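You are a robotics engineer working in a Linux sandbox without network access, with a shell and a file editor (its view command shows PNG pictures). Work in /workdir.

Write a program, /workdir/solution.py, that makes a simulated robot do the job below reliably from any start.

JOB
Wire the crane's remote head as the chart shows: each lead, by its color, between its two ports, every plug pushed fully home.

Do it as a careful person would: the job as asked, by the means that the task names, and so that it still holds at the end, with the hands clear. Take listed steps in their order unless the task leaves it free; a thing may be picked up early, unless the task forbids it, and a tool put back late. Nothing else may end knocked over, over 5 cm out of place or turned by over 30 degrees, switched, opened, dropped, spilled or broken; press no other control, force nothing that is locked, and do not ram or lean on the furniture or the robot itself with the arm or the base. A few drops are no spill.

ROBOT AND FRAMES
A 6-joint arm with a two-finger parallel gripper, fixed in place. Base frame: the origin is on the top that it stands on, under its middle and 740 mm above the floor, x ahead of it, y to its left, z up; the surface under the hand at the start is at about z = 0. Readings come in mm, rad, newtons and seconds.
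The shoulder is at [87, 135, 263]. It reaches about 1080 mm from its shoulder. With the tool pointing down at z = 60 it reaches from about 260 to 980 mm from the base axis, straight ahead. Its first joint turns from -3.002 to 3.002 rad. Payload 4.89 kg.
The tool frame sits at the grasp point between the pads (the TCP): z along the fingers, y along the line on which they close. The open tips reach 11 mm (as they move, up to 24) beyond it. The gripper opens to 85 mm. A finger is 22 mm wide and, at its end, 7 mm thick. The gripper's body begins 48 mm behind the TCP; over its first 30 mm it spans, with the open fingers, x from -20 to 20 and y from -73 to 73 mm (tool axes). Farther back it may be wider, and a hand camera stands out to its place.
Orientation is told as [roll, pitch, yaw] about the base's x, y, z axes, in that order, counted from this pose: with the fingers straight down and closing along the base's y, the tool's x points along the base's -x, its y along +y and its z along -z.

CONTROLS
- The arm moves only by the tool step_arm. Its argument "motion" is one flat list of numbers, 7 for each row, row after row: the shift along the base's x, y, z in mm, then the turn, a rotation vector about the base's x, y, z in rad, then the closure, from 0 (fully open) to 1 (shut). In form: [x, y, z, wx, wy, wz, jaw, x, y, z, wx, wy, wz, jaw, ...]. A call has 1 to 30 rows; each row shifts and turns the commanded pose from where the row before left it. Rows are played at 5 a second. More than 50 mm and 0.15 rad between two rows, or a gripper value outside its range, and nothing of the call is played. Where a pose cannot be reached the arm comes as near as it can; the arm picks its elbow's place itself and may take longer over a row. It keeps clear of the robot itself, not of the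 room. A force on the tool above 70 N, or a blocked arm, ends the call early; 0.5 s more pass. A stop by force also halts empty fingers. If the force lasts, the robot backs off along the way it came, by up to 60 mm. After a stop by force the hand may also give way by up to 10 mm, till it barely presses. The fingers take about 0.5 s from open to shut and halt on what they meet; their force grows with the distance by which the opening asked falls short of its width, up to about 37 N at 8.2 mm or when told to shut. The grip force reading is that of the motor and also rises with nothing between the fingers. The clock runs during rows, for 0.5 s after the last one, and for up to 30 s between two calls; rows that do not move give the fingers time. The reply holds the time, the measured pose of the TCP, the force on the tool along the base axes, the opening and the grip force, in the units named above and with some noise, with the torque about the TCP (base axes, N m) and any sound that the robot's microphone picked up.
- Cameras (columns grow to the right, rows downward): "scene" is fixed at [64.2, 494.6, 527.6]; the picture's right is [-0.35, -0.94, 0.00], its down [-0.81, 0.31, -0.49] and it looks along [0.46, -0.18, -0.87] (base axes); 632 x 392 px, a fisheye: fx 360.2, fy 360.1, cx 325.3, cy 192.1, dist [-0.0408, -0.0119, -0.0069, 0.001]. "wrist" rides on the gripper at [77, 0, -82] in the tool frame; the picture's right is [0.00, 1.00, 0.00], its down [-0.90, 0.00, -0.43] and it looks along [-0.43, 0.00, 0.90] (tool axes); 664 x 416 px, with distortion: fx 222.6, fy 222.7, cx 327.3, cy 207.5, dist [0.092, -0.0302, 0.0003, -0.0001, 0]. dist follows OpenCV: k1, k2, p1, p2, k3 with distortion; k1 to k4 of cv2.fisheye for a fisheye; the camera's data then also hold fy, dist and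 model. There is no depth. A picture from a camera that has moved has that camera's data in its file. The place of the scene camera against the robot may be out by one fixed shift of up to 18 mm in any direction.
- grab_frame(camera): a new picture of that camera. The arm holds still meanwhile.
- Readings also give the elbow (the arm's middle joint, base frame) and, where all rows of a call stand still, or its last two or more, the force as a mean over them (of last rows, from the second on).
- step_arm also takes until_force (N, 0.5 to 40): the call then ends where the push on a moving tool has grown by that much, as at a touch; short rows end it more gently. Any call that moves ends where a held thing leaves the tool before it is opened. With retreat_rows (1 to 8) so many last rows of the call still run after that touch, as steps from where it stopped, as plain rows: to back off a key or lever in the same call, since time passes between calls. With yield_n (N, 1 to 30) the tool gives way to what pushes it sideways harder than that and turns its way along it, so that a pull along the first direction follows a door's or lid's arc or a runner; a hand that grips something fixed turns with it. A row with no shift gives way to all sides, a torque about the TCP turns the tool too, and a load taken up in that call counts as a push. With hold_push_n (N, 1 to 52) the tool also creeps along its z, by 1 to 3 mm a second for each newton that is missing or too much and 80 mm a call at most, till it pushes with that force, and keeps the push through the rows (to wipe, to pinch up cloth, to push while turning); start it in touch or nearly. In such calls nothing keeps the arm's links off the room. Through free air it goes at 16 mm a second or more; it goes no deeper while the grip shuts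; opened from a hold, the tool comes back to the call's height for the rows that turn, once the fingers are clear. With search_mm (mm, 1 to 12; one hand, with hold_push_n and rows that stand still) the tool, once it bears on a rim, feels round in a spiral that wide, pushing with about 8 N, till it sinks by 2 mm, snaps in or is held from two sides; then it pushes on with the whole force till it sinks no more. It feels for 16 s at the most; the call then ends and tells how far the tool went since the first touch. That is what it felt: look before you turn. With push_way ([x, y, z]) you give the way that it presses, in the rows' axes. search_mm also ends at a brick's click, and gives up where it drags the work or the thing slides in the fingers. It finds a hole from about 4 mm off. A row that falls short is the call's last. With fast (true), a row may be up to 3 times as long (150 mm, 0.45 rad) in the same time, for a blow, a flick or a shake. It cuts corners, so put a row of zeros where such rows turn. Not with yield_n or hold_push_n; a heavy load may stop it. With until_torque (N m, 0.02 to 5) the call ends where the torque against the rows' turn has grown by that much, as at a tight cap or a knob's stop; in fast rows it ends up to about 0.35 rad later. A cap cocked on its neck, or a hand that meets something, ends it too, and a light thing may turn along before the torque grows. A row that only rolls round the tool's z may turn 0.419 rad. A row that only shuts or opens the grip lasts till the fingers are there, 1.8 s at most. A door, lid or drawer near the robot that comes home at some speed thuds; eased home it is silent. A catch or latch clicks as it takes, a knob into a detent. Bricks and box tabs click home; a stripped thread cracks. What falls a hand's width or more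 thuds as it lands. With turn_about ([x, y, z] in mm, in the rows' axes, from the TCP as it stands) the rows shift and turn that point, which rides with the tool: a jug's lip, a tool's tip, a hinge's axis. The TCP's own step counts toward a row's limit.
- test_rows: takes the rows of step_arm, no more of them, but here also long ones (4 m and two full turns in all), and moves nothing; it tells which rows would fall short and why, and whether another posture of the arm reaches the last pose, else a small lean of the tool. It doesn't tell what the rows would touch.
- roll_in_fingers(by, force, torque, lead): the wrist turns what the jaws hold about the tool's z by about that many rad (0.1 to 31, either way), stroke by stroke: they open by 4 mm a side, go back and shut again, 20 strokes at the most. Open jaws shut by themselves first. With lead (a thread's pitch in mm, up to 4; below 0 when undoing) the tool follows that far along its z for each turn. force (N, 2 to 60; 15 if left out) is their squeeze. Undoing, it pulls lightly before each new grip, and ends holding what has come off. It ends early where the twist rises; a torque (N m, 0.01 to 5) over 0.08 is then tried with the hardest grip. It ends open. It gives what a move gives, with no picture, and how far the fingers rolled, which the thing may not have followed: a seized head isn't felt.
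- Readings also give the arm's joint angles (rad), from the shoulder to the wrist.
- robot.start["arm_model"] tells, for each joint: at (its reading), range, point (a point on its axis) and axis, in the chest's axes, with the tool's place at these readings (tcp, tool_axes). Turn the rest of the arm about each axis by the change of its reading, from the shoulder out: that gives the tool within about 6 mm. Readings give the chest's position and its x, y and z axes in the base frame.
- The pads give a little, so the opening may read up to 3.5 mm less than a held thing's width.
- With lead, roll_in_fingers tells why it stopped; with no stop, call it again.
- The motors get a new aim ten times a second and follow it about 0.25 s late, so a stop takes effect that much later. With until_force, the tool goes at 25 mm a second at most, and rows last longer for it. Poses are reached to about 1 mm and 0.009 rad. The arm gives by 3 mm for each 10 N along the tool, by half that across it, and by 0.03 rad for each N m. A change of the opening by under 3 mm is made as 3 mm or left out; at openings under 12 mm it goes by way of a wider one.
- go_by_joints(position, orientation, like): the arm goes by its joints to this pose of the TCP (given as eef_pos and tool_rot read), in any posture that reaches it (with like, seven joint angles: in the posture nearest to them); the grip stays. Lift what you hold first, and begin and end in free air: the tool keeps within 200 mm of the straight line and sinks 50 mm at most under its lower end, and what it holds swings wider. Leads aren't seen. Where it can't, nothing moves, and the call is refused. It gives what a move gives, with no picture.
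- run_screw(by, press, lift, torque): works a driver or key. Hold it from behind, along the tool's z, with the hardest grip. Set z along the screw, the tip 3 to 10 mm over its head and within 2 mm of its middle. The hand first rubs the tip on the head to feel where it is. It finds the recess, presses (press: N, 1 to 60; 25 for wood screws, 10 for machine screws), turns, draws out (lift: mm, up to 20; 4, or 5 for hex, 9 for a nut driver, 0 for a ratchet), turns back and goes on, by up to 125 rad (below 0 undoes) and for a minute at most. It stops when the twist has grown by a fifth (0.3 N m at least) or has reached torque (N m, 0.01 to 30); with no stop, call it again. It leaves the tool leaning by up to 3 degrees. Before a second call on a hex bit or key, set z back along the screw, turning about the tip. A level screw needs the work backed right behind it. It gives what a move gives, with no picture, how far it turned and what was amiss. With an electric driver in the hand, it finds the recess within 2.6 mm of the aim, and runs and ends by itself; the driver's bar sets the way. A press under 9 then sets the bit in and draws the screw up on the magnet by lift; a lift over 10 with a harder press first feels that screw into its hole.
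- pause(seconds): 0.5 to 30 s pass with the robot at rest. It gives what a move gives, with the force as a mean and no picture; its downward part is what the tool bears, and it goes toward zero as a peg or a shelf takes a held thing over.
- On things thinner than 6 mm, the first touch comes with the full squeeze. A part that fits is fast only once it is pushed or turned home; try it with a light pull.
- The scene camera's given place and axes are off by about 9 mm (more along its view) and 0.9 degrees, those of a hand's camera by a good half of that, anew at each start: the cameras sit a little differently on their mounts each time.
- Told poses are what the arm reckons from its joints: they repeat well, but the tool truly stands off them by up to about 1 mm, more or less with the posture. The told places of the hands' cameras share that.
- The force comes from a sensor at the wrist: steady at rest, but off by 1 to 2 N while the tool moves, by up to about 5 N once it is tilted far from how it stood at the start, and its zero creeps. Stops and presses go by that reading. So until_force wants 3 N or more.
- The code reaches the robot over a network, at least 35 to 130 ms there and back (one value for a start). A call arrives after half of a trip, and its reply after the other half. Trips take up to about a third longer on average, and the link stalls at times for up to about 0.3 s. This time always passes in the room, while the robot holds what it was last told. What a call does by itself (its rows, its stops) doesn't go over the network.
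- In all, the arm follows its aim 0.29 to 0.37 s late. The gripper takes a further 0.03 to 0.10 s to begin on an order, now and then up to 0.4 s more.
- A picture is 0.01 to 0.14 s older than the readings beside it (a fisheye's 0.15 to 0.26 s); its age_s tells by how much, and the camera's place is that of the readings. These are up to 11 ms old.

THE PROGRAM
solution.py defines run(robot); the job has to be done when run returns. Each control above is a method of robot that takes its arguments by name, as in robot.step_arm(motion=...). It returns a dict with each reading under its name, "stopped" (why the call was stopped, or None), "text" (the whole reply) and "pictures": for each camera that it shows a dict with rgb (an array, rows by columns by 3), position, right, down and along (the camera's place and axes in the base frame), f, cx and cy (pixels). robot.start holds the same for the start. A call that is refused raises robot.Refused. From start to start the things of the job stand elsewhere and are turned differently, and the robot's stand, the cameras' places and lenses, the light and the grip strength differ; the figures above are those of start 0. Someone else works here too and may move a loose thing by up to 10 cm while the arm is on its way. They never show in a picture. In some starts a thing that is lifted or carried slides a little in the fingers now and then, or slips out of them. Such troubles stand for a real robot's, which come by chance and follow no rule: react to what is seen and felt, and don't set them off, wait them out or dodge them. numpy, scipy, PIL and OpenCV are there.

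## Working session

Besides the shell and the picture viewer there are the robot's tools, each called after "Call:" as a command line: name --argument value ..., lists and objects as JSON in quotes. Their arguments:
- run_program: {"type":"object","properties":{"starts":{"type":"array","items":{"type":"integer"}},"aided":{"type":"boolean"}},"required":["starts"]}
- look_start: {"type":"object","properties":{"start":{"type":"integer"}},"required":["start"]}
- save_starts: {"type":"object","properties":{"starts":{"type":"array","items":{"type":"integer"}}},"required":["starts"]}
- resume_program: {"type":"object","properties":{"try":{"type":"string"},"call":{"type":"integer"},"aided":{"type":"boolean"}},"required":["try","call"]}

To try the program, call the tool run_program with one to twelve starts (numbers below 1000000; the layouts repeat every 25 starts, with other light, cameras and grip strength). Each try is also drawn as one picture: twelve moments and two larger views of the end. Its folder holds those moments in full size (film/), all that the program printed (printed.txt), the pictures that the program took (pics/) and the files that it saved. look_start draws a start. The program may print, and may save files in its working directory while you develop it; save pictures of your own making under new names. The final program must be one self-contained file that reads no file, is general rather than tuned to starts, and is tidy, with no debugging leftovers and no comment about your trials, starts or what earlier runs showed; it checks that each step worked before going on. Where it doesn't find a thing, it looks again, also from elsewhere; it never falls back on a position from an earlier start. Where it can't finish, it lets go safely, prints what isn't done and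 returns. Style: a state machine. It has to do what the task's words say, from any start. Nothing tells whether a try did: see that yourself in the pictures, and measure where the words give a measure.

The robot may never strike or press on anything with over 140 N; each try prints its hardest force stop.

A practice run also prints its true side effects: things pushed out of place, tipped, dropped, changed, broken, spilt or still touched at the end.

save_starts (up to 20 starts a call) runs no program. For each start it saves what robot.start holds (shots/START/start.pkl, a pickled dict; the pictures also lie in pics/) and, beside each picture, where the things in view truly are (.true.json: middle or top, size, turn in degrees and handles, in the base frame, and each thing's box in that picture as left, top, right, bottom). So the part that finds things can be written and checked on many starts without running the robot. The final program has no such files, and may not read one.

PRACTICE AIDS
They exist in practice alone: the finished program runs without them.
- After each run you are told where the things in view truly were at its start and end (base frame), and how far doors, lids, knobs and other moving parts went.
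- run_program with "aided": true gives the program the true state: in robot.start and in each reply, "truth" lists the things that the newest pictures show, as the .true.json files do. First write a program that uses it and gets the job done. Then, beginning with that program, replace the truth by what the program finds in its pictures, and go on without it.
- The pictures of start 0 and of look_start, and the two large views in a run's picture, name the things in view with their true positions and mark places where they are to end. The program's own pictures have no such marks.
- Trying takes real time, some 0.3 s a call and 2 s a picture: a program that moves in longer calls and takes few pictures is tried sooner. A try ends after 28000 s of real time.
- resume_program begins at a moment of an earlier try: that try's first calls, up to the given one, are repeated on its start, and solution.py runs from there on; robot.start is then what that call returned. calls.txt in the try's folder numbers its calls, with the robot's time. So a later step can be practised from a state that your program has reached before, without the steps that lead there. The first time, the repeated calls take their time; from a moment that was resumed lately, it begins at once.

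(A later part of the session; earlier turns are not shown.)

Call:
run_program --starts '[648,649,650,652,653,654,655,656,662,670,671,672]'

```text
start 648: the program ran to its end; ended at 707 s after 486 calls; force stops 0; side effects: none; picture: runs/093_start648/film.png
truly, at the start (base frame, mm): red lead middle [394.0, -838.0, 4.0]; green lead middle [409.0, -764.0, 3.0]; blue lead middle [457.0, -489.0, 3.0]; blue plug middle [547.0, -586.0, 7.0], turned -149.0 degrees; blue plug middle [502.0, -613.0, 7.0], turned -149.0 degrees; white lead middle [320.0, -420.0, 3.0]; white plug middle [365.0, -526.0, 7.0], turned -170.0 degrees; white plug middle [314.0, -535.0, 7.0], turned -170.0 degrees
truly, at the end (base frame, mm): red lead middle [350.0, -802.0, 22.0]; green lead middle [361.0, -614.0, 20.0]; green plug middle [239.0, -535.0, 40.0], turned 90.0 degrees; green plug middle [239.0, -690.0, 40.0], turned 90.0 degrees; blue lead middle [362.0, -552.0, 21.0]; blue plug middle [239.0, -630.0, 40.0], turned 90.0 degrees; blue plug middle [239.0, -475.0, 40.0], turned 90.0 degrees; white lead middle [348.0, -357.0, 22.0]; white plug middle [241.0, -415.0, 40.0], turned 90.0 degrees; white plug middle [241.0, -300.0, 40.0], turned 90.0 degrees
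All eight plugs are home.

start 649: the program ran to its end; ended at 792 s after 521 calls; force stops 0; side effects: none; picture: runs/093_start649/film.png
truly, at the start (base frame, mm): red lead middle [819.0, -398.0, 3.0]; red plug middle [733.0, -321.0, 7.0], turned 61.0 degrees; red plug middle [708.0, -367.0, 7.0], turned 61.0 degrees; green lead middle [836.0, -256.0, 3.0]; green plug middle [775.0, -140.0, 7.0], turned 39.0 degrees; green plug middle [734.0, -172.0, 7.0], turned 39.0 degrees; blue lead middle [533.0, 15.0, 3.0]; blue plug middle [637.0, -66.0, 7.0], turned -139.0 degrees; blue plug middle [598.0, -99.0, 7.0], turned -139.0 degrees; white lead middle [495.0, -65.0, 3.0]; white plug middle [573.0, -149.0, 7.0], turned -151.0 degrees; white plug middle [528.0, -175.0, 7.0], turned -151.0 degrees; wiring chart middle [331.0, -431.0, 183.0], turned 135.0 degrees
truly, at the end (base frame, mm): red lead middle [745.0, -321.0, 22.0]; red plug middle [630.0, -360.0, 40.0], turned 135.0 degrees; red plug middle [705.0, -434.0, 40.0], turned 135.0 degrees; green lead middle [620.0, -178.0, 21.0]; green plug middle [477.0, -209.0, 40.0], turned 135.0 degrees; green plug middle [586.0, -319.0, 40.0], turned 135.0 degrees; blue lead middle [575.0, -134.0, 20.0]; blue plug middle [544.0, -276.0, 40.0], turned 135.0 degrees; blue plug middle [435.0, -167.0, 40.0], turned 135.0 degrees; white lead middle [429.0, -6.0, 22.0]; white plug middle [394.0, -123.0, 40.0], turned 135.0 degrees; white plug middle [312.0, -42.0, 40.0], turned 135.0 degrees
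All eight plugs are home.

start 650: the program ran to its end; ended at 686 s after 457 calls; force stops 0; side effects: none; picture: runs/093_start650/film.png
truly, at the start (base frame, mm): red lead middle [781.0, 295.0, 3.0]; red plug middle [678.0, 345.0, 7.0], turned 77.0 degrees; red plug middle [666.0, 295.0, 7.0], turned 77.0 degrees; green lead middle [726.0, 425.0, 3.0]; green plug middle [598.0, 457.0, 7.0], turned 88.0 degrees; green plug middle [596.0, 405.0, 7.0], turned 88.0 degrees; blue lead middle [379.0, 549.0, 3.0]; blue plug middle [500.0, 499.0, 7.0], turned -124.0 degrees; blue plug middle [471.0, 456.0, 7.0], turned -124.0 degrees; white lead middle [336.0, 317.0, 3.0]; white plug middle [447.0, 347.0, 7.0], turned -89.0 degrees; white plug middle [449.0, 295.0, 7.0], turned -89.0 degrees; wiring chart middle [520.0, -19.0, 183.0], turned 180.0 degrees
truly, at the end (base frame, mm): red lead middle [752.0, 350.0, 22.0]; red plug middle [700.0, 241.0, 40.0], turned -180.0 degrees; red plug middle [805.0, 241.0, 40.0], turned -180.0 degrees; green lead middle [564.0, 362.0, 20.0]; green plug middle [485.0, 239.0, 40.0], turned -180.0 degrees; green plug middle [640.0, 239.0, 40.0], turned -180.0 degrees; blue lead middle [502.0, 362.0, 21.0]; blue plug middle [580.0, 239.0, 40.0], turned -180.0 degrees; blue plug middle [425.0, 239.0, 40.0], turned 180.0 degrees; white lead middle [308.0, 349.0, 22.0]; white plug middle [365.0, 242.0, 40.0], turned -180.0 degrees; white plug middle [250.0, 241.0, 40.0], turned 180.0 degrees
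All eight plugs are home.

start 652: the program ran to its end; ended at 808 s after 518 calls; force stops 0; side effects: none; picture: runs/093_start652/film.png
truly, at the start (base frame, mm): red lead middle [761.0, 302.0, 4.0]; red plug middle [663.0, 362.0, 7.0], turned 72.0 degrees; red plug middle [646.0, 313.0, 7.0], turned 71.0 degrees; green lead middle [650.0, 358.0, 3.0]; green plug middle [538.0, 428.0, 7.0], turned 69.0 degrees; green plug middle [520.0, 380.0, 7.0], turned 69.0 degrees; blue lead middle [312.0, 393.0, 4.0]; blue plug middle [427.0, 451.0, 7.0], turned -77.0 degrees; blue plug middle [445.0, 401.0, 7.0], turned -73.0 degrees; white lead middle [271.0, 357.0, 4.0]; white plug middle [382.0, 320.0, 7.0], turned -117.0 degrees; white plug middle [352.0, 281.0, 7.0], turned -120.0 degrees; wiring chart middle [520.0, -19.0, 183.0], turned 180.0 degrees
truly, at the end (base frame, mm): red lead middle [753.0, 350.0, 22.0]; green lead middle [563.0, 362.0, 20.0]; green plug middle [485.0, 239.0, 40.0], turned 180.0 degrees; green plug middle [640.0, 239.0, 40.0], turned -180.0 degrees; blue lead middle [504.0, 362.0, 20.0]; blue plug middle [580.0, 240.0, 40.0], turned -180.0 degrees; blue plug middle [425.0, 239.0, 40.0], turned 180.0 degrees; white lead middle [314.0, 348.0, 21.0]; white plug middle [365.0, 242.0, 40.0], turned -180.0 degrees; white plug middle [250.0, 241.0, 40.0], turned 180.0 degrees
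All eight plugs are home.

start 653: the program ran to its end; ended at 799 s after 536 calls; force stops 0; side effects: none; picture: runs/093_start653/film.png
truly, at the start (base frame, mm): red lead middle [758.0, -333.0, 3.0]; red plug middle [711.0, -228.0, 7.0], turned 37.0 degrees; red plug middle [669.0, -259.0, 7.0], turned 37.0 degrees; green lead middle [620.0, -215.0, 3.0]; green plug middle [559.0, -164.0, 7.0], turned 15.0 degrees; green plug middle [509.0, -177.0, 7.0], turned 15.0 degrees; blue lead middle [462.0, 38.0, 3.0]; blue plug middle [587.0, -2.0, 7.0], turned -119.0 degrees; blue plug middle [562.0, -47.0, 7.0], turned -119.0 degrees; white lead middle [552.0, -58.0, 3.0]; white plug middle [657.0, -97.0, 7.0], turned -157.0 degrees; white plug middle [609.0, -117.0, 7.0], turned -157.0 degrees; wiring chart middle [336.0, -418.0, 183.0], turned 136.0 degrees
truly, at the end (base frame, mm): red lead middle [744.0, -320.0, 21.0]; green lead middle [584.0, -162.0, 20.0]; green plug middle [477.0, -209.0, 40.0], turned 135.0 degrees; green plug middle [587.0, -319.0, 40.0], turned 135.0 degrees; blue lead middle [575.0, -133.0, 24.0]; blue plug middle [435.0, -167.0, 40.0], turned -45.0 degrees; blue plug middle [544.0, -276.0, 39.0], turned -45.0 degrees; white lead middle [395.0, 6.0, 22.0]; white plug middle [394.0, -123.0, 40.0], turned 135.0 degrees; white plug middle [312.0, -41.0, 39.0], turned 135.0 degrees
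All eight plugs are home.

start 654: the program ran to its end; ended at 763 s after 490 calls; force stops 0; side effects: none; picture: runs/093_start654/film.png
truly, at the start (base frame, mm): red lead middle [827.0, 310.0, 3.0]; red plug middle [735.0, 379.0, 7.0], turned 66.0 degrees; red plug middle [714.0, 331.0, 7.0], turned 66.0 degrees; green lead middle [711.0, 384.0, 3.0]; green plug middle [582.0, 410.0, 7.0], turned 90.0 degrees; green plug middle [582.0, 358.0, 7.0], turned 90.0 degrees; blue lead middle [261.0, 356.0, 3.0]; blue plug middle [389.0, 387.0, 7.0], turned -88.0 degrees; blue plug middle [391.0, 335.0, 7.0], turned -88.0 degrees; white lead middle [400.0, 334.0, 3.0]; white plug middle [514.0, 349.0, 7.0], turned -96.0 degrees; white plug middle [509.0, 298.0, 7.0], turned -95.0 degrees
truly, at the end (base frame, mm): red lead middle [752.0, 350.0, 22.0]; red plug middle [700.0, 241.0, 40.0], turned 180.0 degrees; red plug middle [805.0, 241.0, 40.0], turned -180.0 degrees; green lead middle [565.0, 362.0, 20.0]; green plug middle [485.0, 239.0, 40.0], turned 180.0 degrees; green plug middle [640.0, 239.0, 40.0], turned -180.0 degrees; blue lead middle [502.0, 362.0, 25.0]; blue plug middle [425.0, 239.0, 40.0], turned 0.0 degrees; blue plug middle [580.0, 239.0, 40.0], turned 0.0 degrees; white lead middle [308.0, 349.0, 22.0]; white plug middle [365.0, 242.0, 40.0], turned 180.0 degrees; white plug middle [250.0, 242.0, 40.0], turned -180.0 degrees
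All eight plugs are home.

start 655: the program ran to its end; ended at 731 s after 486 calls; force stops 0; side effects: none; picture: runs/093_start655/film.png
truly, at the start (base frame, mm): red lead middle [678.0, 345.0, 4.0]; red plug middle [563.0, 357.0, 7.0], turned 95.0 degrees; red plug middle [571.0, 306.0, 7.0], turned 96.0 degrees; green lead middle [671.0, 359.0, 4.0]; green plug middle [581.0, 453.0, 7.0], turned 61.0 degrees; green plug middle [548.0, 410.0, 7.0], turned 53.0 degrees; blue lead middle [252.0, 334.0, 3.0]; blue plug middle [341.0, 430.0, 7.0], turned -54.0 degrees; blue plug middle [371.0, 388.0, 7.0], turned -54.0 degrees; white lead middle [347.0, 342.0, 4.0]; white plug middle [462.0, 364.0, 7.0], turned -98.0 degrees; white plug middle [455.0, 312.0, 7.0], turned -98.0 degrees; wiring chart middle [520.0, -18.0, 183.0], turned -180.0 degrees
truly, at the end (base frame, mm): red lead middle [752.0, 350.0, 22.0]; red plug middle [700.0, 242.0, 40.0], turned -180.0 degrees; red plug middle [805.0, 242.0, 40.0], turned -180.0 degrees; green lead middle [561.0, 362.0, 19.0]; green plug middle [485.0, 240.0, 40.0], turned -180.0 degrees; green plug middle [640.0, 240.0, 40.0], turned -180.0 degrees; blue lead middle [530.0, 337.0, 28.0]; blue plug middle [425.0, 240.0, 40.0], turned 180.0 degrees; blue plug middle [580.0, 240.0, 40.0], turned 180.0 degrees; white lead middle [301.0, 349.0, 21.0]; white plug middle [365.0, 242.0, 40.0], turned -180.0 degrees; white plug middle [250.0, 242.0, 40.0], turned -180.0 degrees
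All eight plugs are home.

start 656: the program ran to its end; ended at 847 s after 586 calls; force stops 0; side effects: none; picture: runs/093_start656/film.png
truly, at the start (base frame, mm): red lead middle [823.0, -366.0, 3.0]; red plug middle [720.0, -315.0, 7.0], turned 77.0 degrees; red plug middle [708.0, -365.0, 7.0], turned 77.0 degrees; green lead middle [603.0, -272.0, 3.0]; green plug middle [565.0, -152.0, 7.0], turned 20.0 degrees; green plug middle [516.0, -170.0, 7.0], turned 20.0 degrees; blue lead middle [547.0, 113.0, 3.0]; blue plug middle [612.0, -1.0, 7.0], turned -162.0 degrees; blue plug middle [563.0, -18.0, 7.0], turned -162.0 degrees; white lead middle [411.0, 10.0, 3.0]; white plug middle [507.0, -53.0, 7.0], turned -137.0 degrees; white plug middle [469.0, -89.0, 7.0], turned -137.0 degrees
truly, at the end (base frame, mm): red lead middle [744.0, -320.0, 22.0]; red plug middle [630.0, -360.0, 40.0], turned 135.0 degrees; red plug middle [704.0, -434.0, 40.0], turned 135.0 degrees; green lead middle [613.0, -173.0, 20.0]; green plug middle [477.0, -209.0, 40.0], turned 135.0 degrees; green plug middle [587.0, -319.0, 40.0], turned 135.0 degrees; blue lead middle [576.0, -135.0, 21.0]; blue plug middle [544.0, -276.0, 40.0], turned 135.0 degrees; blue plug middle [435.0, -167.0, 40.0], turned 135.0 degrees; white lead middle [429.0, -6.0, 22.0]; white plug middle [394.0, -123.0, 40.0], turned 135.0 degrees; white plug middle [312.0, -42.0, 40.0], turned 135.0 degrees
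All eight plugs are home.

start 662: the program ran to its end; ended at 734 s after 493 calls; force stops 0; side effects: none; picture: runs/093_start662/film.png
truly, at the start (base frame, mm): red lead middle [189.0, -778.0, 3.0]; red plug middle [256.0, -686.0, 7.0], turned -26.0 degrees; red plug middle [209.0, -663.0, 7.0], turned -26.0 degrees; green lead middle [295.0, -681.0, 3.0]; green plug middle [319.0, -554.0, 7.0], turned -4.0 degrees; green plug middle [268.0, -551.0, 7.0], turned -4.0 degrees; blue lead middle [436.0, -482.0, 3.0]; blue plug middle [428.0, -613.0, 7.0], turned 165.0 degrees; blue plug middle [377.0, -599.0, 7.0], turned 165.0 degrees; white lead middle [223.0, -293.0, 3.0]; white plug middle [224.0, -408.0, 7.0], turned 167.0 degrees; white plug middle [173.0, -397.0, 7.0], turned 167.0 degrees
truly, at the end (base frame, mm): red lead middle [250.0, -798.0, 22.0]; red plug middle [141.0, -750.0, 40.0], turned 90.0 degrees; red plug middle [141.0, -855.0, 40.0], turned 90.0 degrees; green lead middle [262.0, -609.0, 20.0]; green plug middle [139.0, -535.0, 40.0], turned 90.0 degrees; green plug middle [139.0, -690.0, 40.0], turned 90.0 degrees; blue lead middle [262.0, -552.0, 21.0]; blue plug middle [139.0, -630.0, 40.0], turned 90.0 degrees; blue plug middle [139.0, -475.0, 40.0], turned 90.0 degrees; white lead middle [249.0, -357.0, 22.0]; white plug middle [141.0, -415.0, 40.0], turned 90.0 degrees; white plug middle [141.0, -300.0, 40.0], turned 90.0 degrees
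All eight plugs are home.

start 670: the program ran to its end; ended at 873 s after 543 calls; force stops 0; side effects: none; picture: runs/093_start670/film.png
truly, at the start (base frame, mm): red lead middle [682.0, 269.0, 5.0]; red plug middle [587.0, 322.0, 7.0], turned 65.0 degrees; red plug middle [565.0, 275.0, 7.0], turned 65.0 degrees; green lead middle [816.0, 358.0, 3.0]; green plug middle [704.0, 427.0, 7.0], turned 70.0 degrees; green plug middle [686.0, 379.0, 7.0], turned 70.0 degrees; blue lead middle [330.0, 379.0, 4.0]; blue plug middle [444.0, 436.0, 7.0], turned -83.0 degrees; blue plug middle [465.0, 387.0, 7.0], turned -79.0 degrees; white lead middle [372.0, 352.0, 3.0]; white plug middle [486.0, 333.0, 7.0], turned -113.0 degrees; white plug middle [465.0, 285.0, 7.0], turned -113.0 degrees
truly, at the end (base frame, mm): red lead middle [740.0, 347.0, 22.0]; red plug middle [700.0, 241.0, 40.0], turned -180.0 degrees; red plug middle [805.0, 241.0, 40.0], turned -180.0 degrees; green lead middle [540.0, 315.0, 18.0]; green plug middle [640.0, 239.0, 40.0], turned 180.0 degrees; green plug middle [485.0, 240.0, 40.0], turned 180.0 degrees; blue lead middle [502.0, 362.0, 20.0]; blue plug middle [580.0, 239.0, 40.0], turned -180.0 degrees; blue plug middle [425.0, 240.0, 40.0], turned -180.0 degrees; white lead middle [307.0, 349.0, 22.0]; white plug middle [365.0, 241.0, 40.0], turned -180.0 degrees; white plug middle [250.0, 241.0, 40.0], turned 180.0 degrees
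All eight plugs are home.

start 671: the program ran to its end; ended at 784 s after 523 calls; force stops 0; side effects: none; picture: runs/093_start671/film.png
truly, at the start (base frame, mm): red lead middle [766.0, 287.0, 3.0]; red plug middle [664.0, 335.0, 7.0], turned 75.0 degrees; red plug middle [650.0, 285.0, 7.0], turned 75.0 degrees; green lead middle [691.0, 365.0, 3.0]; green plug middle [586.0, 436.0, 7.0], turned 59.0 degrees; green plug middle [559.0, 391.0, 7.0], turned 59.0 degrees; blue lead middle [291.0, 346.0, 4.0]; blue plug middle [374.0, 446.0, 7.0], turned -55.0 degrees; blue plug middle [409.0, 407.0, 7.0], turned -50.0 degrees; white lead middle [264.0, 309.0, 6.0]; white plug middle [378.0, 339.0, 7.0], turned -84.0 degrees; white plug middle [373.0, 286.0, 7.0], turned -86.0 degrees
truly, at the end (base frame, mm): red lead middle [748.0, 350.0, 22.0]; red plug middle [700.0, 242.0, 40.0], turned -180.0 degrees; red plug middle [805.0, 242.0, 40.0], turned -180.0 degrees; green lead middle [556.0, 362.0, 19.0]; green plug middle [485.0, 240.0, 40.0], turned 180.0 degrees; green plug middle [640.0, 240.0, 40.0], turned -180.0 degrees; blue lead middle [499.0, 362.0, 21.0]; blue plug middle [580.0, 240.0, 40.0], turned -180.0 degrees; blue plug middle [425.0, 240.0, 40.0], turned -180.0 degrees; white lead middle [309.0, 348.0, 20.0]; white plug middle [365.0, 242.0, 40.0], turned -180.0 degrees; white plug middle [250.0, 242.0, 40.0], turned -180.0 degrees
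All eight plugs are home.

start 672: the program ran to its end; ended at 950 s after 539 calls; force stops 0; side effects: none; picture: runs/093_start672/film.png
truly, at the start (base frame, mm): red lead middle [364.0, -764.0, 3.0]; red plug middle [344.0, -647.0, 7.0], turned 36.0 degrees; red plug middle [302.0, -678.0, 7.0], turned 36.0 degrees; green lead middle [421.0, -855.0, 3.0]; green plug middle [467.0, -732.0, 7.0], turned -9.0 degrees; green plug middle [415.0, -723.0, 7.0], turned -9.0 degrees; blue lead middle [401.0, -347.0, 4.0]; blue plug middle [404.0, -478.0, 7.0], turned 170.0 degrees; blue plug middle [353.0, -469.0, 7.0], turned 168.0 degrees; white lead middle [367.0, -459.0, 3.0]; white plug middle [384.0, -572.0, 7.0], turned 175.0 degrees; white plug middle [332.0, -568.0, 7.0], turned 175.0 degrees; wiring chart middle [-18.0, -586.0, 183.0], turned 89.0 degrees
truly, at the end (base frame, mm): red lead middle [347.0, -820.0, 22.0]; red plug middle [241.0, -750.0, 40.0], turned 90.0 degrees; red plug middle [241.0, -855.0, 40.0], turned 90.0 degrees; green lead middle [361.0, -611.0, 18.0]; green plug middle [239.0, -535.0, 40.0], turned 90.0 degrees; green plug middle [240.0, -690.0, 40.0], turned 90.0 degrees; blue lead middle [362.0, -552.0, 23.0]; blue plug middle [239.0, -475.0, 40.0], turned -90.0 degrees; blue plug middle [239.0, -630.0, 40.0], turned -90.0 degrees; white lead middle [349.0, -357.0, 22.0]; white plug middle [241.0, -415.0, 40.0], turned 90.0 degrees; white plug middle [241.0, -300.0, 40.0], turned 90.0 degrees
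All eight plugs are home.
```

```bash
cd /workdir && python tmp/endred.py 093_start648 093_start652 093_start653; for d in runs/093_start*; do echo "$d: $(cat $d/printed.txt | tr '\n' '|')"; done; cat tmp/endred.py
```

```text
runs/093_start648: All eight plugs are home.|
runs/093_start649: All eight plugs are home.|
runs/093_start650: All eight plugs are home.|
runs/093_start652: All eight plugs are home.|
runs/093_start653: All eight plugs are home.|
runs/093_start654: All eight plugs are home.|
runs/093_start655: All eight plugs are home.|
runs/093_start656: All eight plugs are home.|
runs/093_start662: All eight plugs are home.|
runs/093_start670: All eight plugs are home.|
runs/093_start671: All eight plugs are home.|
runs/093_start672: All eight plugs are home.|
import sys; sys.path.insert(0,'/workdir')
from tmp.rp import *
import glob
ims=[]
for r in sys.argv[1:]:
    fs=sorted(glob.glob('/workdir/runs/'+r+'/pics/*_wrist.png'),key=lambda f:int(f.split('/')[-1].split('_')[0]))[-8:]
    for f in fs[:2]:
        im=cv2.imread(f)[...,::-1]
        ims.append(label(cv2.resize(im[:240,120:544],None,fx=1,fy=1),r[-3:]))
grid(ims,4)
```

View /workdir/tmp/g.png

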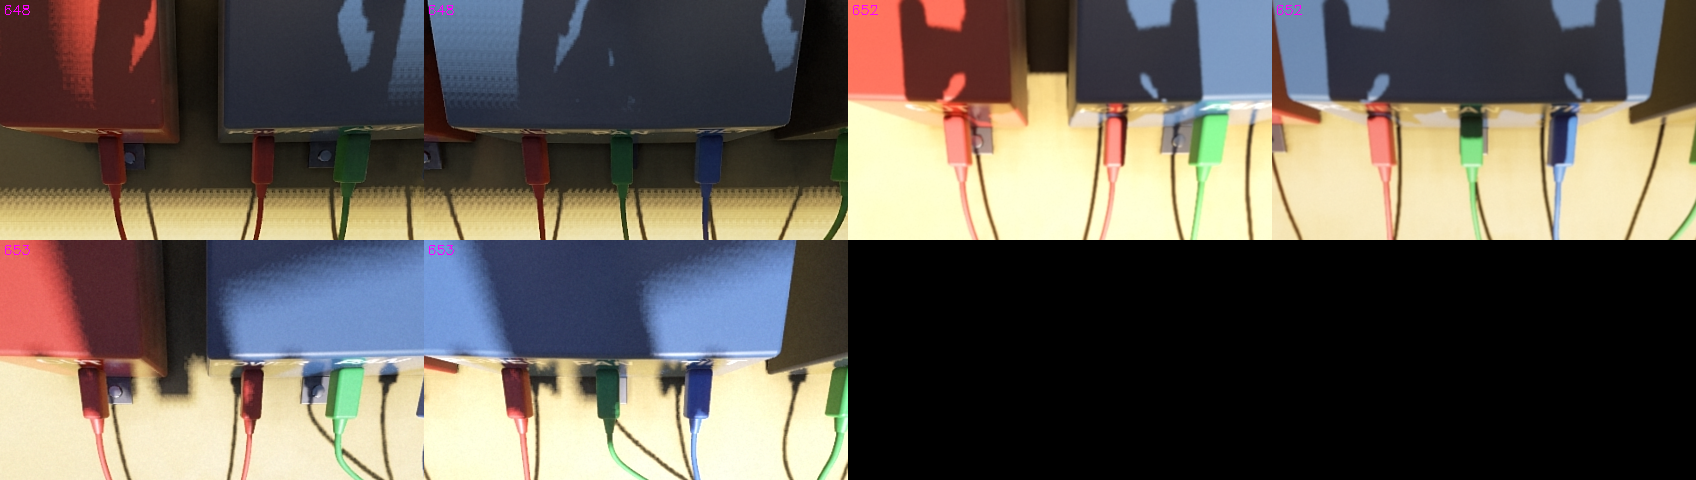

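```bash
cd /workdir && ls runs/093_start656 && head -c 1800 runs/093_start656/calls.txt && echo ... && cat runs/09[23]_start*/calls.txt | sed -E 's/[-0-9.]+/N/g' | cut -c1-110 | sort | uniq -c | sort -rn | head -30
```

```text
calls.txt
film
film.png
pics
printed.txt
solution.py
1 2.4 s step_arm
2 7.2 s step_arm
3 7.3 s grab_frame
4 9.9 s step_arm
5 10.0 s grab_frame
6 12.6 s step_arm
7 12.7 s grab_frame
8 15.3 s step_arm
9 15.4 s grab_frame
10 18.0 s step_arm
11 18.1 s grab_frame
12 20.8 s step_arm
13 20.8 s grab_frame
14 24.7 s step_arm
15 24.7 s grab_frame
16 28.0 s step_arm
17 28.1 s grab_frame
18 31.3 s step_arm
19 31.4 s grab_frame
20 35.0 s step_arm
21 35.0 s grab_frame
22 36.9 s step_arm
23 36.9 s grab_frame
24 38.8 s step_arm
25 38.8 s grab_frame
26 41.2 s step_arm
27 41.2 s grab_frame
28 44.3 s step_arm
29 44.4 s grab_frame
30 47.6 s step_arm
31 47.7 s grab_frame
32 51.1 s step_arm
33 51.2 s grab_frame
34 54.2 s step_arm
35 54.3 s grab_frame
36 57.2 s step_arm
37 57.2 s grab_frame
38 60.3 s step_arm
39 60.3 s grab_frame
40 67.2 s step_arm
41 67.2 s grab_frame
42 69.1 s step_arm
43 69.2 s grab_frame
44 71.1 s step_arm
45 71.1 s grab_frame
46 75.6 s step_arm
47 75.6 s grab_frame
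48 82.3 s step_arm
49 84.1 s step_arm
50 85.4 s step_arm
51 85.4 s grab_frame
52 86.7 s step_arm
53 88.0 s step_arm
54 88.0 s grab_frame
55 89.5 s step_arm
56 89.5 s grab_frame
57 89.8 s test_rows
58 91.2 s step_arm
59 93.5 s step_arm
60 93.5 s grab_frame
61 94.7 s step_arm
62 96.5 s step_arm
63 97.8 s step_arm
64 99.6 s step_arm
65 101.7 s step_arm
66 103.0 s step_arm
67 105.8 s step_arm
68 107.0 s step_arm
69 108.1 s step_arm
70 109.3 s step_arm
71 110.6 s step_arm
72 111.8 s step_arm
73 113.1 s step_arm
74 114.3 s step_arm
75 115.6 s step_arm
76 116.8 s step_arm
77 117.9 s step_arm
78 119.6 s step_arm
79 121.0 s step_arm
80 127.5 s step_arm
81 128.6 s step_arm
82 128.6 s grab_frame
83 130.3 s step_arm
84 130.4 s grab_frame
85 132.3 s step_arm
86 132.3 s grab_frame
87 134.2 s step_arm
88 134.2 s grab_frame
89 141.9 s step_arm
90 143.0 s step_arm
91 143.0 s gra...
   9359 N N s step_arm
   2700 N N s grab_frame
    450 N N s test_rows
```

```bash
cd /workdir && grep -n "^class \|^def \|    def " solution.py | sed -n 1,200p; grep -n "print(" solution.py
```

```text
27:def wrap(angle):
31:def heading(angle):
35:def turned(yaw, lean=0.0, roll=0.0):
40:def ramp(value, low, high):
44:def finger_reach(opening):
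52:class View:
55:    def __init__(self, picture, tcp, opening, mount):
67:    def place(self):
71:    def camera_axes(self):
74:    def project_tool(self, points):
86:    def project(self, points):
89:    def rays(self, pixels):
95:    def clear(self):
107:def sample(image, pixels, border=0.0):
117:class Arm:
120:    def __init__(self, robot):
131:    def place(self):
135:    def axes(self):
139:    def opening(self):
143:    def force(self):
146:    def measured_angles(self):
152:    def free_yaw(place):
158:    def yaw_near(yaw, place):
162:    def motion(self, rows):
165:    def play(self, rows, **options):
191:    def tells(self, words):
195:    def bumped(self):
199:    def waypoints(start, goal, step, turn):
205:    def rows_through(self, poses, most_turn):
214:    def reaches(self, *poses):
220:    def move(self, place, angles=None, step=40.0, turn=0.13, **options):
238:    def back_off(self, start):
244:    def sweep(self, place, angles, **options):
253:    def shift(self, offset, **options):
256:    def set_opening(self, opening):
260:    def look(self):
273:class Rig:
277:    def point(self, u, v, z=0.0):
281:    def local(self, points):
285:    def inward(self):
290:def tints(rgb):
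300:def find_rig(views):
343:class Port:
349:    def __str__(self):
360:def face_grid(margin=0.0):
366:def fine_detail(image):
371:def port_pattern(port):
386:def sight_ports(view, rig, margin):
409:def fit_rig(views, rig, mount, margin):
420:    def misses(values):
426:    def residuals(values):
446:class Plug:
456:    def axes(self):
460:    def section(self):
464:    def flat(self):
468:    def outlines(self):
479:class Stretch(Plug):
485:def prism(back, front, width, height):
490:def cone(back, back_radius, front, front_radius):
495:def depth_inside(corners, pixels):
503:def surroundings(image, mask):
509:def blueness(red, blue):
513:def least_blueness(green, table_red, table_green, table_blue):
519:def outshines(blue, table_blue):
525:class Survey:
528:    def __init__(self, view, rig):
546:    def map(self, colour, at=...):
550:    def table_mask(self, rig):
561:    def paleness(self, green, blue, vivid):
571:    def scale(self, point):
575:    def shows(self, plug):
579:    def loses(self, plug):
583:    def blobs(self, colour, rig):
596:class Patch:
599:    def __init__(self, survey, plug, margin, any_yaw=False):
623:    def compare(self, plug):
633:def overlap(patches, plug):
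638:def refine(plug, surveys, free):
644:        def moved(values):
648:        def residuals(values):
667:def best_surveys(plug, surveys, count):
675:def plug_at(colour, point, surveys):
689:def has_edges(plug, survey):
696:def find_plugs(colour, surveys, rig):
712:def show_depth(surveys):
717:def posed(plug, surveys):
723:def find_stretches(colour, surveys, rig, near):
744:def starts_on_top(plug, survey):
788:def hand_hull(opening):
802:def arm_joints(place, axes):
811:def arm_spine(place, axes):
821:def overreach(place, angles):
827:def within_reach(place, angles):
833:def raised(place, angles, height):
840:def clearance(rig, place, angles, opening, seated=()):
845:    def beyond(points):
856:def finger_drop(axes, opening):
861:def clutter(points, surveys):
866:def covered(points, surveys):
873:def in_loop(rig, colour, point):
880:def in_bight(ends, point):
889:def seated_plug(rig, port, gap=0.0):
894:class Hold:
903:class Grasp:
914:    def angles(self):
918:    def kind(self):
922:    def tip(self):
928:    def place(self):
932:    def overlap(self):
938:    def hold(self, place, axes):
944:    def fouling(self, surveys):
952:def across(yaw, lean, roll):
958:def plugging_grasps(plug, swing, port_place):
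970:def moving_grasps(plug):
980:def cable_grasps(stretches, near):
1019:class State(Enum):
1041:def among(plug, others):
1045:class Job:
1048:    def __init__(self, robot):
1062:    def step(self, state):
1073:    def outward(self):
1076:    def travel(self, place, angles, **options):
1093:    def survey_from(self, eye, yaw, lean):
1106:    def survey_over(self, u, v, height=260):
1110:    def survey_round(self, point, yaw):
1119:    def rise(self, height=110.0):
1125:    def lookouts(self, count):
1133:    def look_from(self, place, angles):
1138:    def find_devices(self):
1162:    def measure_ports(self):
1177:    def is_seated(self, port, survey):
1182:    def looks_seated(self, port):
1186:    def check_port(self):
1191:    def check_all(self):
1200:    def open_ports(self, colour):
1203:    def anchors(self, colour):
1206:    def unfinished(self):
1209:    def loose_plugs(self, colour, least=LEAST_MATCH):
1219:    def mates(self, plug):
1223:    def in_way_of(self, colour):
1228:    def survey(self):
1238:    def search(self, colour):
1246:    def choose(self):
1264:    def clear_away(self, plug):
1271:    def stir(self, colours):
1286:    def likely_stretch(self, colour):
1293:    def is_hooked(self, inner, outer):
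1304:    def first_end(self, plugs):
1309:    def aim_for_port(self, plug, hooked):
1322:    def loop_side(self):
1327:    def swing(self):
1332:    def grasps(self):
1337:    def way_to_port(self, grasp, gap=0.0):
1343:    def has_room(self, grasp):
1348:    def best_grasp(self, options, most_fouling):
1365:    def inspect(self):
1382:    def find_cable(self):
1400:    def look_again(self):
1415:    def grasp(self):
1441:    def back_off(self):
1449:    def holds(self):
1454:    def held_centre(self):
1459:    def resting_place(self, spot, angles):
1467:    def strain(self, place, angles):
1472:    def clear_spot(self, angles):
1485:        def drawback(spot):
1500:    def laying_angles(self, yaw, roll):
1505:    def lay(self, spot, angles, height):
1521:    def put_down(self):
1534:    def put_back(self):
1540:    def drawn_out(self, angles, bend):
1546:        def spot(turn):
1552:    def draw_taut(self):
1557:        def pose(turn, span):
1568:    def tip(self):
1597:    def slide_off(self):
1603:    def let_go(self):
1610:    def lane(self, end, angles, yaw):
1617:    def way_overhead(self, end, angles, yaw, bulge=0.0):
1624:    def draw_along(self, way):
1636:    def parking_pose(self, spot, yaw, roll):
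1641:    def parking_drawback(self, spot, yaw, roll):
1652:    def lay_out(self, roll, slants):
1669:    def park(self):
1675:    def holding_pose(self, hold, gap, height=PORT_HEIGHT):
1681:    def gap(self):
1685:    def carry(self):
1698:    def needs_regrasp(self):
1702:    def at_rim(self):
1705:    def nudge(self, rest):
1711:    def snapped(self):
1714:    def grip_to_push(self):
1719:    def push_home(self, rest):
1728:    def press(self, rows, force, **options):
1734:    def rock(self):
1746:    def insert(self):
1769:    def release(self, rest):
1776:    def pushing_grasp(self, port):
1790:    def feels_home(self, port):
1805:    def press_home(self):
171:            print("The arm has met something.")
1066:            print(f"{state.name} failed: {trouble}")
1836:    print("Not done: " + ", ".join(missing) if missing else "All eight plugs are home.")
```

```bash
cd /workdir && sed -n 117,272p solution.py
```

```text
class Arm:
    """Moves the tool by place and (yaw, lean, roll), with the yaw counted without wrapping."""

    def __init__(self, robot):
        self.robot = robot
        self.reading = robot.start
        self.mount = np.zeros(6)
        self.closure = 1 - self.opening / FULL_OPENING
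        self.aim = self.place
        self.aim_axes = self.axes
        self.angles = self.measured_angles()
        self.heard = set()  # a plug snaps as it goes home and pops as it comes out

    @property
    def place(self):
        return np.array(self.reading["eef_pos"], float)

    @property
    def axes(self):
        return Rotation.from_euler("xyz", self.reading["tool_rot"]).as_matrix()

    @property
    def opening(self):
        return self.reading["grip_width"]

    @property
    def force(self):
        return np.array(self.reading["contact_force"], float)

    def measured_angles(self):
        first, *_, last = self.reading["joint angles"]
        yaw, dip, roll = Rotation.from_matrix(self.axes).as_euler("ZYX")
        return np.array([first - last + wrap(yaw - first + last), -dip, roll])

    @staticmethod
    def free_yaw(place):
        """The yaw at which the last joint is in the middle of its range, with the tool at place."""
        x, y, _ = place - SHOULDER
        return np.arctan2(y, x) - np.arcsin(min(1.0, WRIST_OFFSET / np.hypot(x, y)))

    @staticmethod
    def yaw_near(yaw, place):
        middle = Arm.free_yaw(place)
        return middle + wrap(yaw - middle)

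    def motion(self, rows):
        return np.c_[rows, np.full(len(rows), np.clip(self.closure, 0, 1))].ravel().tolist()

    def play(self, rows, **options):
        """Plays rows of shift and turn, and keeps track of the commanded pose; False if they were cut short."""
        rows = np.array(rows, float).reshape(-1, 6)
        self.reading = self.robot.step_arm(motion=self.motion(rows), **options)
        self.heard.update(filter(self.tells, ("snap", "pop")))
        if self.bumped:
            print("The arm has met something.")
        begin = self.aim
        for row in rows:
            self.aim = self.aim + row[:3]
            self.aim_axes = Rotation.from_rotvec(row[3:]).as_matrix() @ self.aim_axes
        stopped = self.reading["stopped"] or "out of reach" * self.tells("out of reach")
        way = self.aim - begin
        if "row's line" in stopped and way.any():
            self.aim = begin + way * np.dot(self.place - begin, way) / np.dot(way, way)
        lag = self.place - self.aim
        twist = Rotation.from_matrix(self.axes @ self.aim_axes.T).as_rotvec()
        share = 0.0
        if way.any() and np.linalg.norm(self.force) < 3:
            share = 0.25 if np.linalg.norm(lag) < 4 else 1.0
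        if stopped and ("row's line" not in stopped or np.linalg.norm(lag) > 3 or rows[:, 3:].any()):
            share = 1.0
        self.aim = self.aim + share * lag
        self.aim_axes = Rotation.from_rotvec(share * twist).as_matrix() @ self.aim_axes
        return not stopped

    def tells(self, words):
        return words in self.reading["text"]

    @property
    def bumped(self):
        return self.tells("was blocked") or self.tells("leant on")

    @staticmethod
    def waypoints(start, goal, step, turn):
        """Poses (place and angles in one row) that lead evenly from start to goal."""
        way = goal - start
        count = int(max(np.linalg.norm(way[:3]) / step, np.abs(way[3:]).sum() / turn)) + 1
        return np.linspace(start, goal, count + 1)[1:]

    def rows_through(self, poses, most_turn):
        rows, at, axes = [], self.aim, self.aim_axes
        for pose in poses:
            spin = Rotation.from_matrix(turned(*pose[3:]) @ axes.T).as_rotvec()
            spin *= min(1.0, most_turn / max(np.linalg.norm(spin), 1e-9))
            rows.append(np.r_[pose[:3] - at, spin])
            at, axes = pose[:3], Rotation.from_rotvec(spin).as_matrix() @ axes
        return rows

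    def reaches(self, *poses):
        """Whether the arm could go through these pairs of place and angles."""
        stops = [np.r_[self.aim, self.angles]] + [np.concatenate(pose) for pose in poses]
        poses = np.concatenate([self.waypoints(start, goal, 400, 0.7) for start, goal in zip(stops, stops[1:])])
        return "fall short" not in self.robot.test_rows(motion=self.motion(self.rows_through(poses, 1.0)))["text"]

    def move(self, place, angles=None, step=40.0, turn=0.13, **options):
        """Goes straight to a pose; False if the move was cut short.

        A long turn that heeds the force is made in parts, since the sensor's zero shifts with it.
        """
        angles = self.angles if angles is None else np.pad(np.float64(angles), (0, 3 - len(angles)))
        start = np.r_[self.aim, self.angles]
        poses = self.waypoints(start, np.r_[place, angles], step, turn)
        count = 6 if "until_force" in options and np.abs(angles - self.angles).sum() > 0.8 else 28
        for done in range(0, len(poses), count):
            if not self.play(self.rows_through(poses[done:done + count], 0.149) + [np.zeros(6)], **options):
                self.angles = self.measured_angles()
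                if self.bumped:
                    self.back_off(start)
                return False
        self.angles = angles
        return True

    def back_off(self, start):
        """Goes a little of the way back toward the pose that a move began at."""
        poses = self.waypoints(np.r_[self.aim, self.angles], start, 10, 0.04)[:3]
        self.play(self.rows_through(poses, 0.149) + [np.zeros(6)])
        self.angles = self.measured_angles()

    def sweep(self, place, angles, **options):
        """Goes to a pose on a curve round the shoulder, which keeps the elbow from swinging back at the stand."""
        start, goal = np.r_[self.aim, self.angles], np.r_[place, angles, 0.0]
        here, there = (complex(*(end[:2] - SHOULDER[:2])) for end in (start, goal))
        for share in np.linspace(0, 1, 2 + int(abs(np.angle(there / here)) / 0.25))[1:]:
            pose, spot = start + share * (goal - start), here * (there / here) ** share
            if not self.move(np.r_[SHOULDER[:2] + [spot.real, spot.imag], pose[2]], pose[3:], **options):
                break

    def shift(self, offset, **options):
        return self.move(self.aim + offset, **options)

    def set_opening(self, opening):
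        self.closure = 1 - opening / FULL_OPENING
        self.play(np.zeros((2, 6)))

    def look(self):
        picture = self.robot.grab_frame(camera="wrist")["pictures"]["wrist"]
        return View(picture, self.place, self.opening, self.mount)


# ---------------------------------------------------------------- the row of devices

DEVICE_TOP = 76.0
DEVICE_DEPTH = 118.0
SCREW_TABS = np.array([165.0, 0.0, -215.0, -390.0])


@dataclass
```

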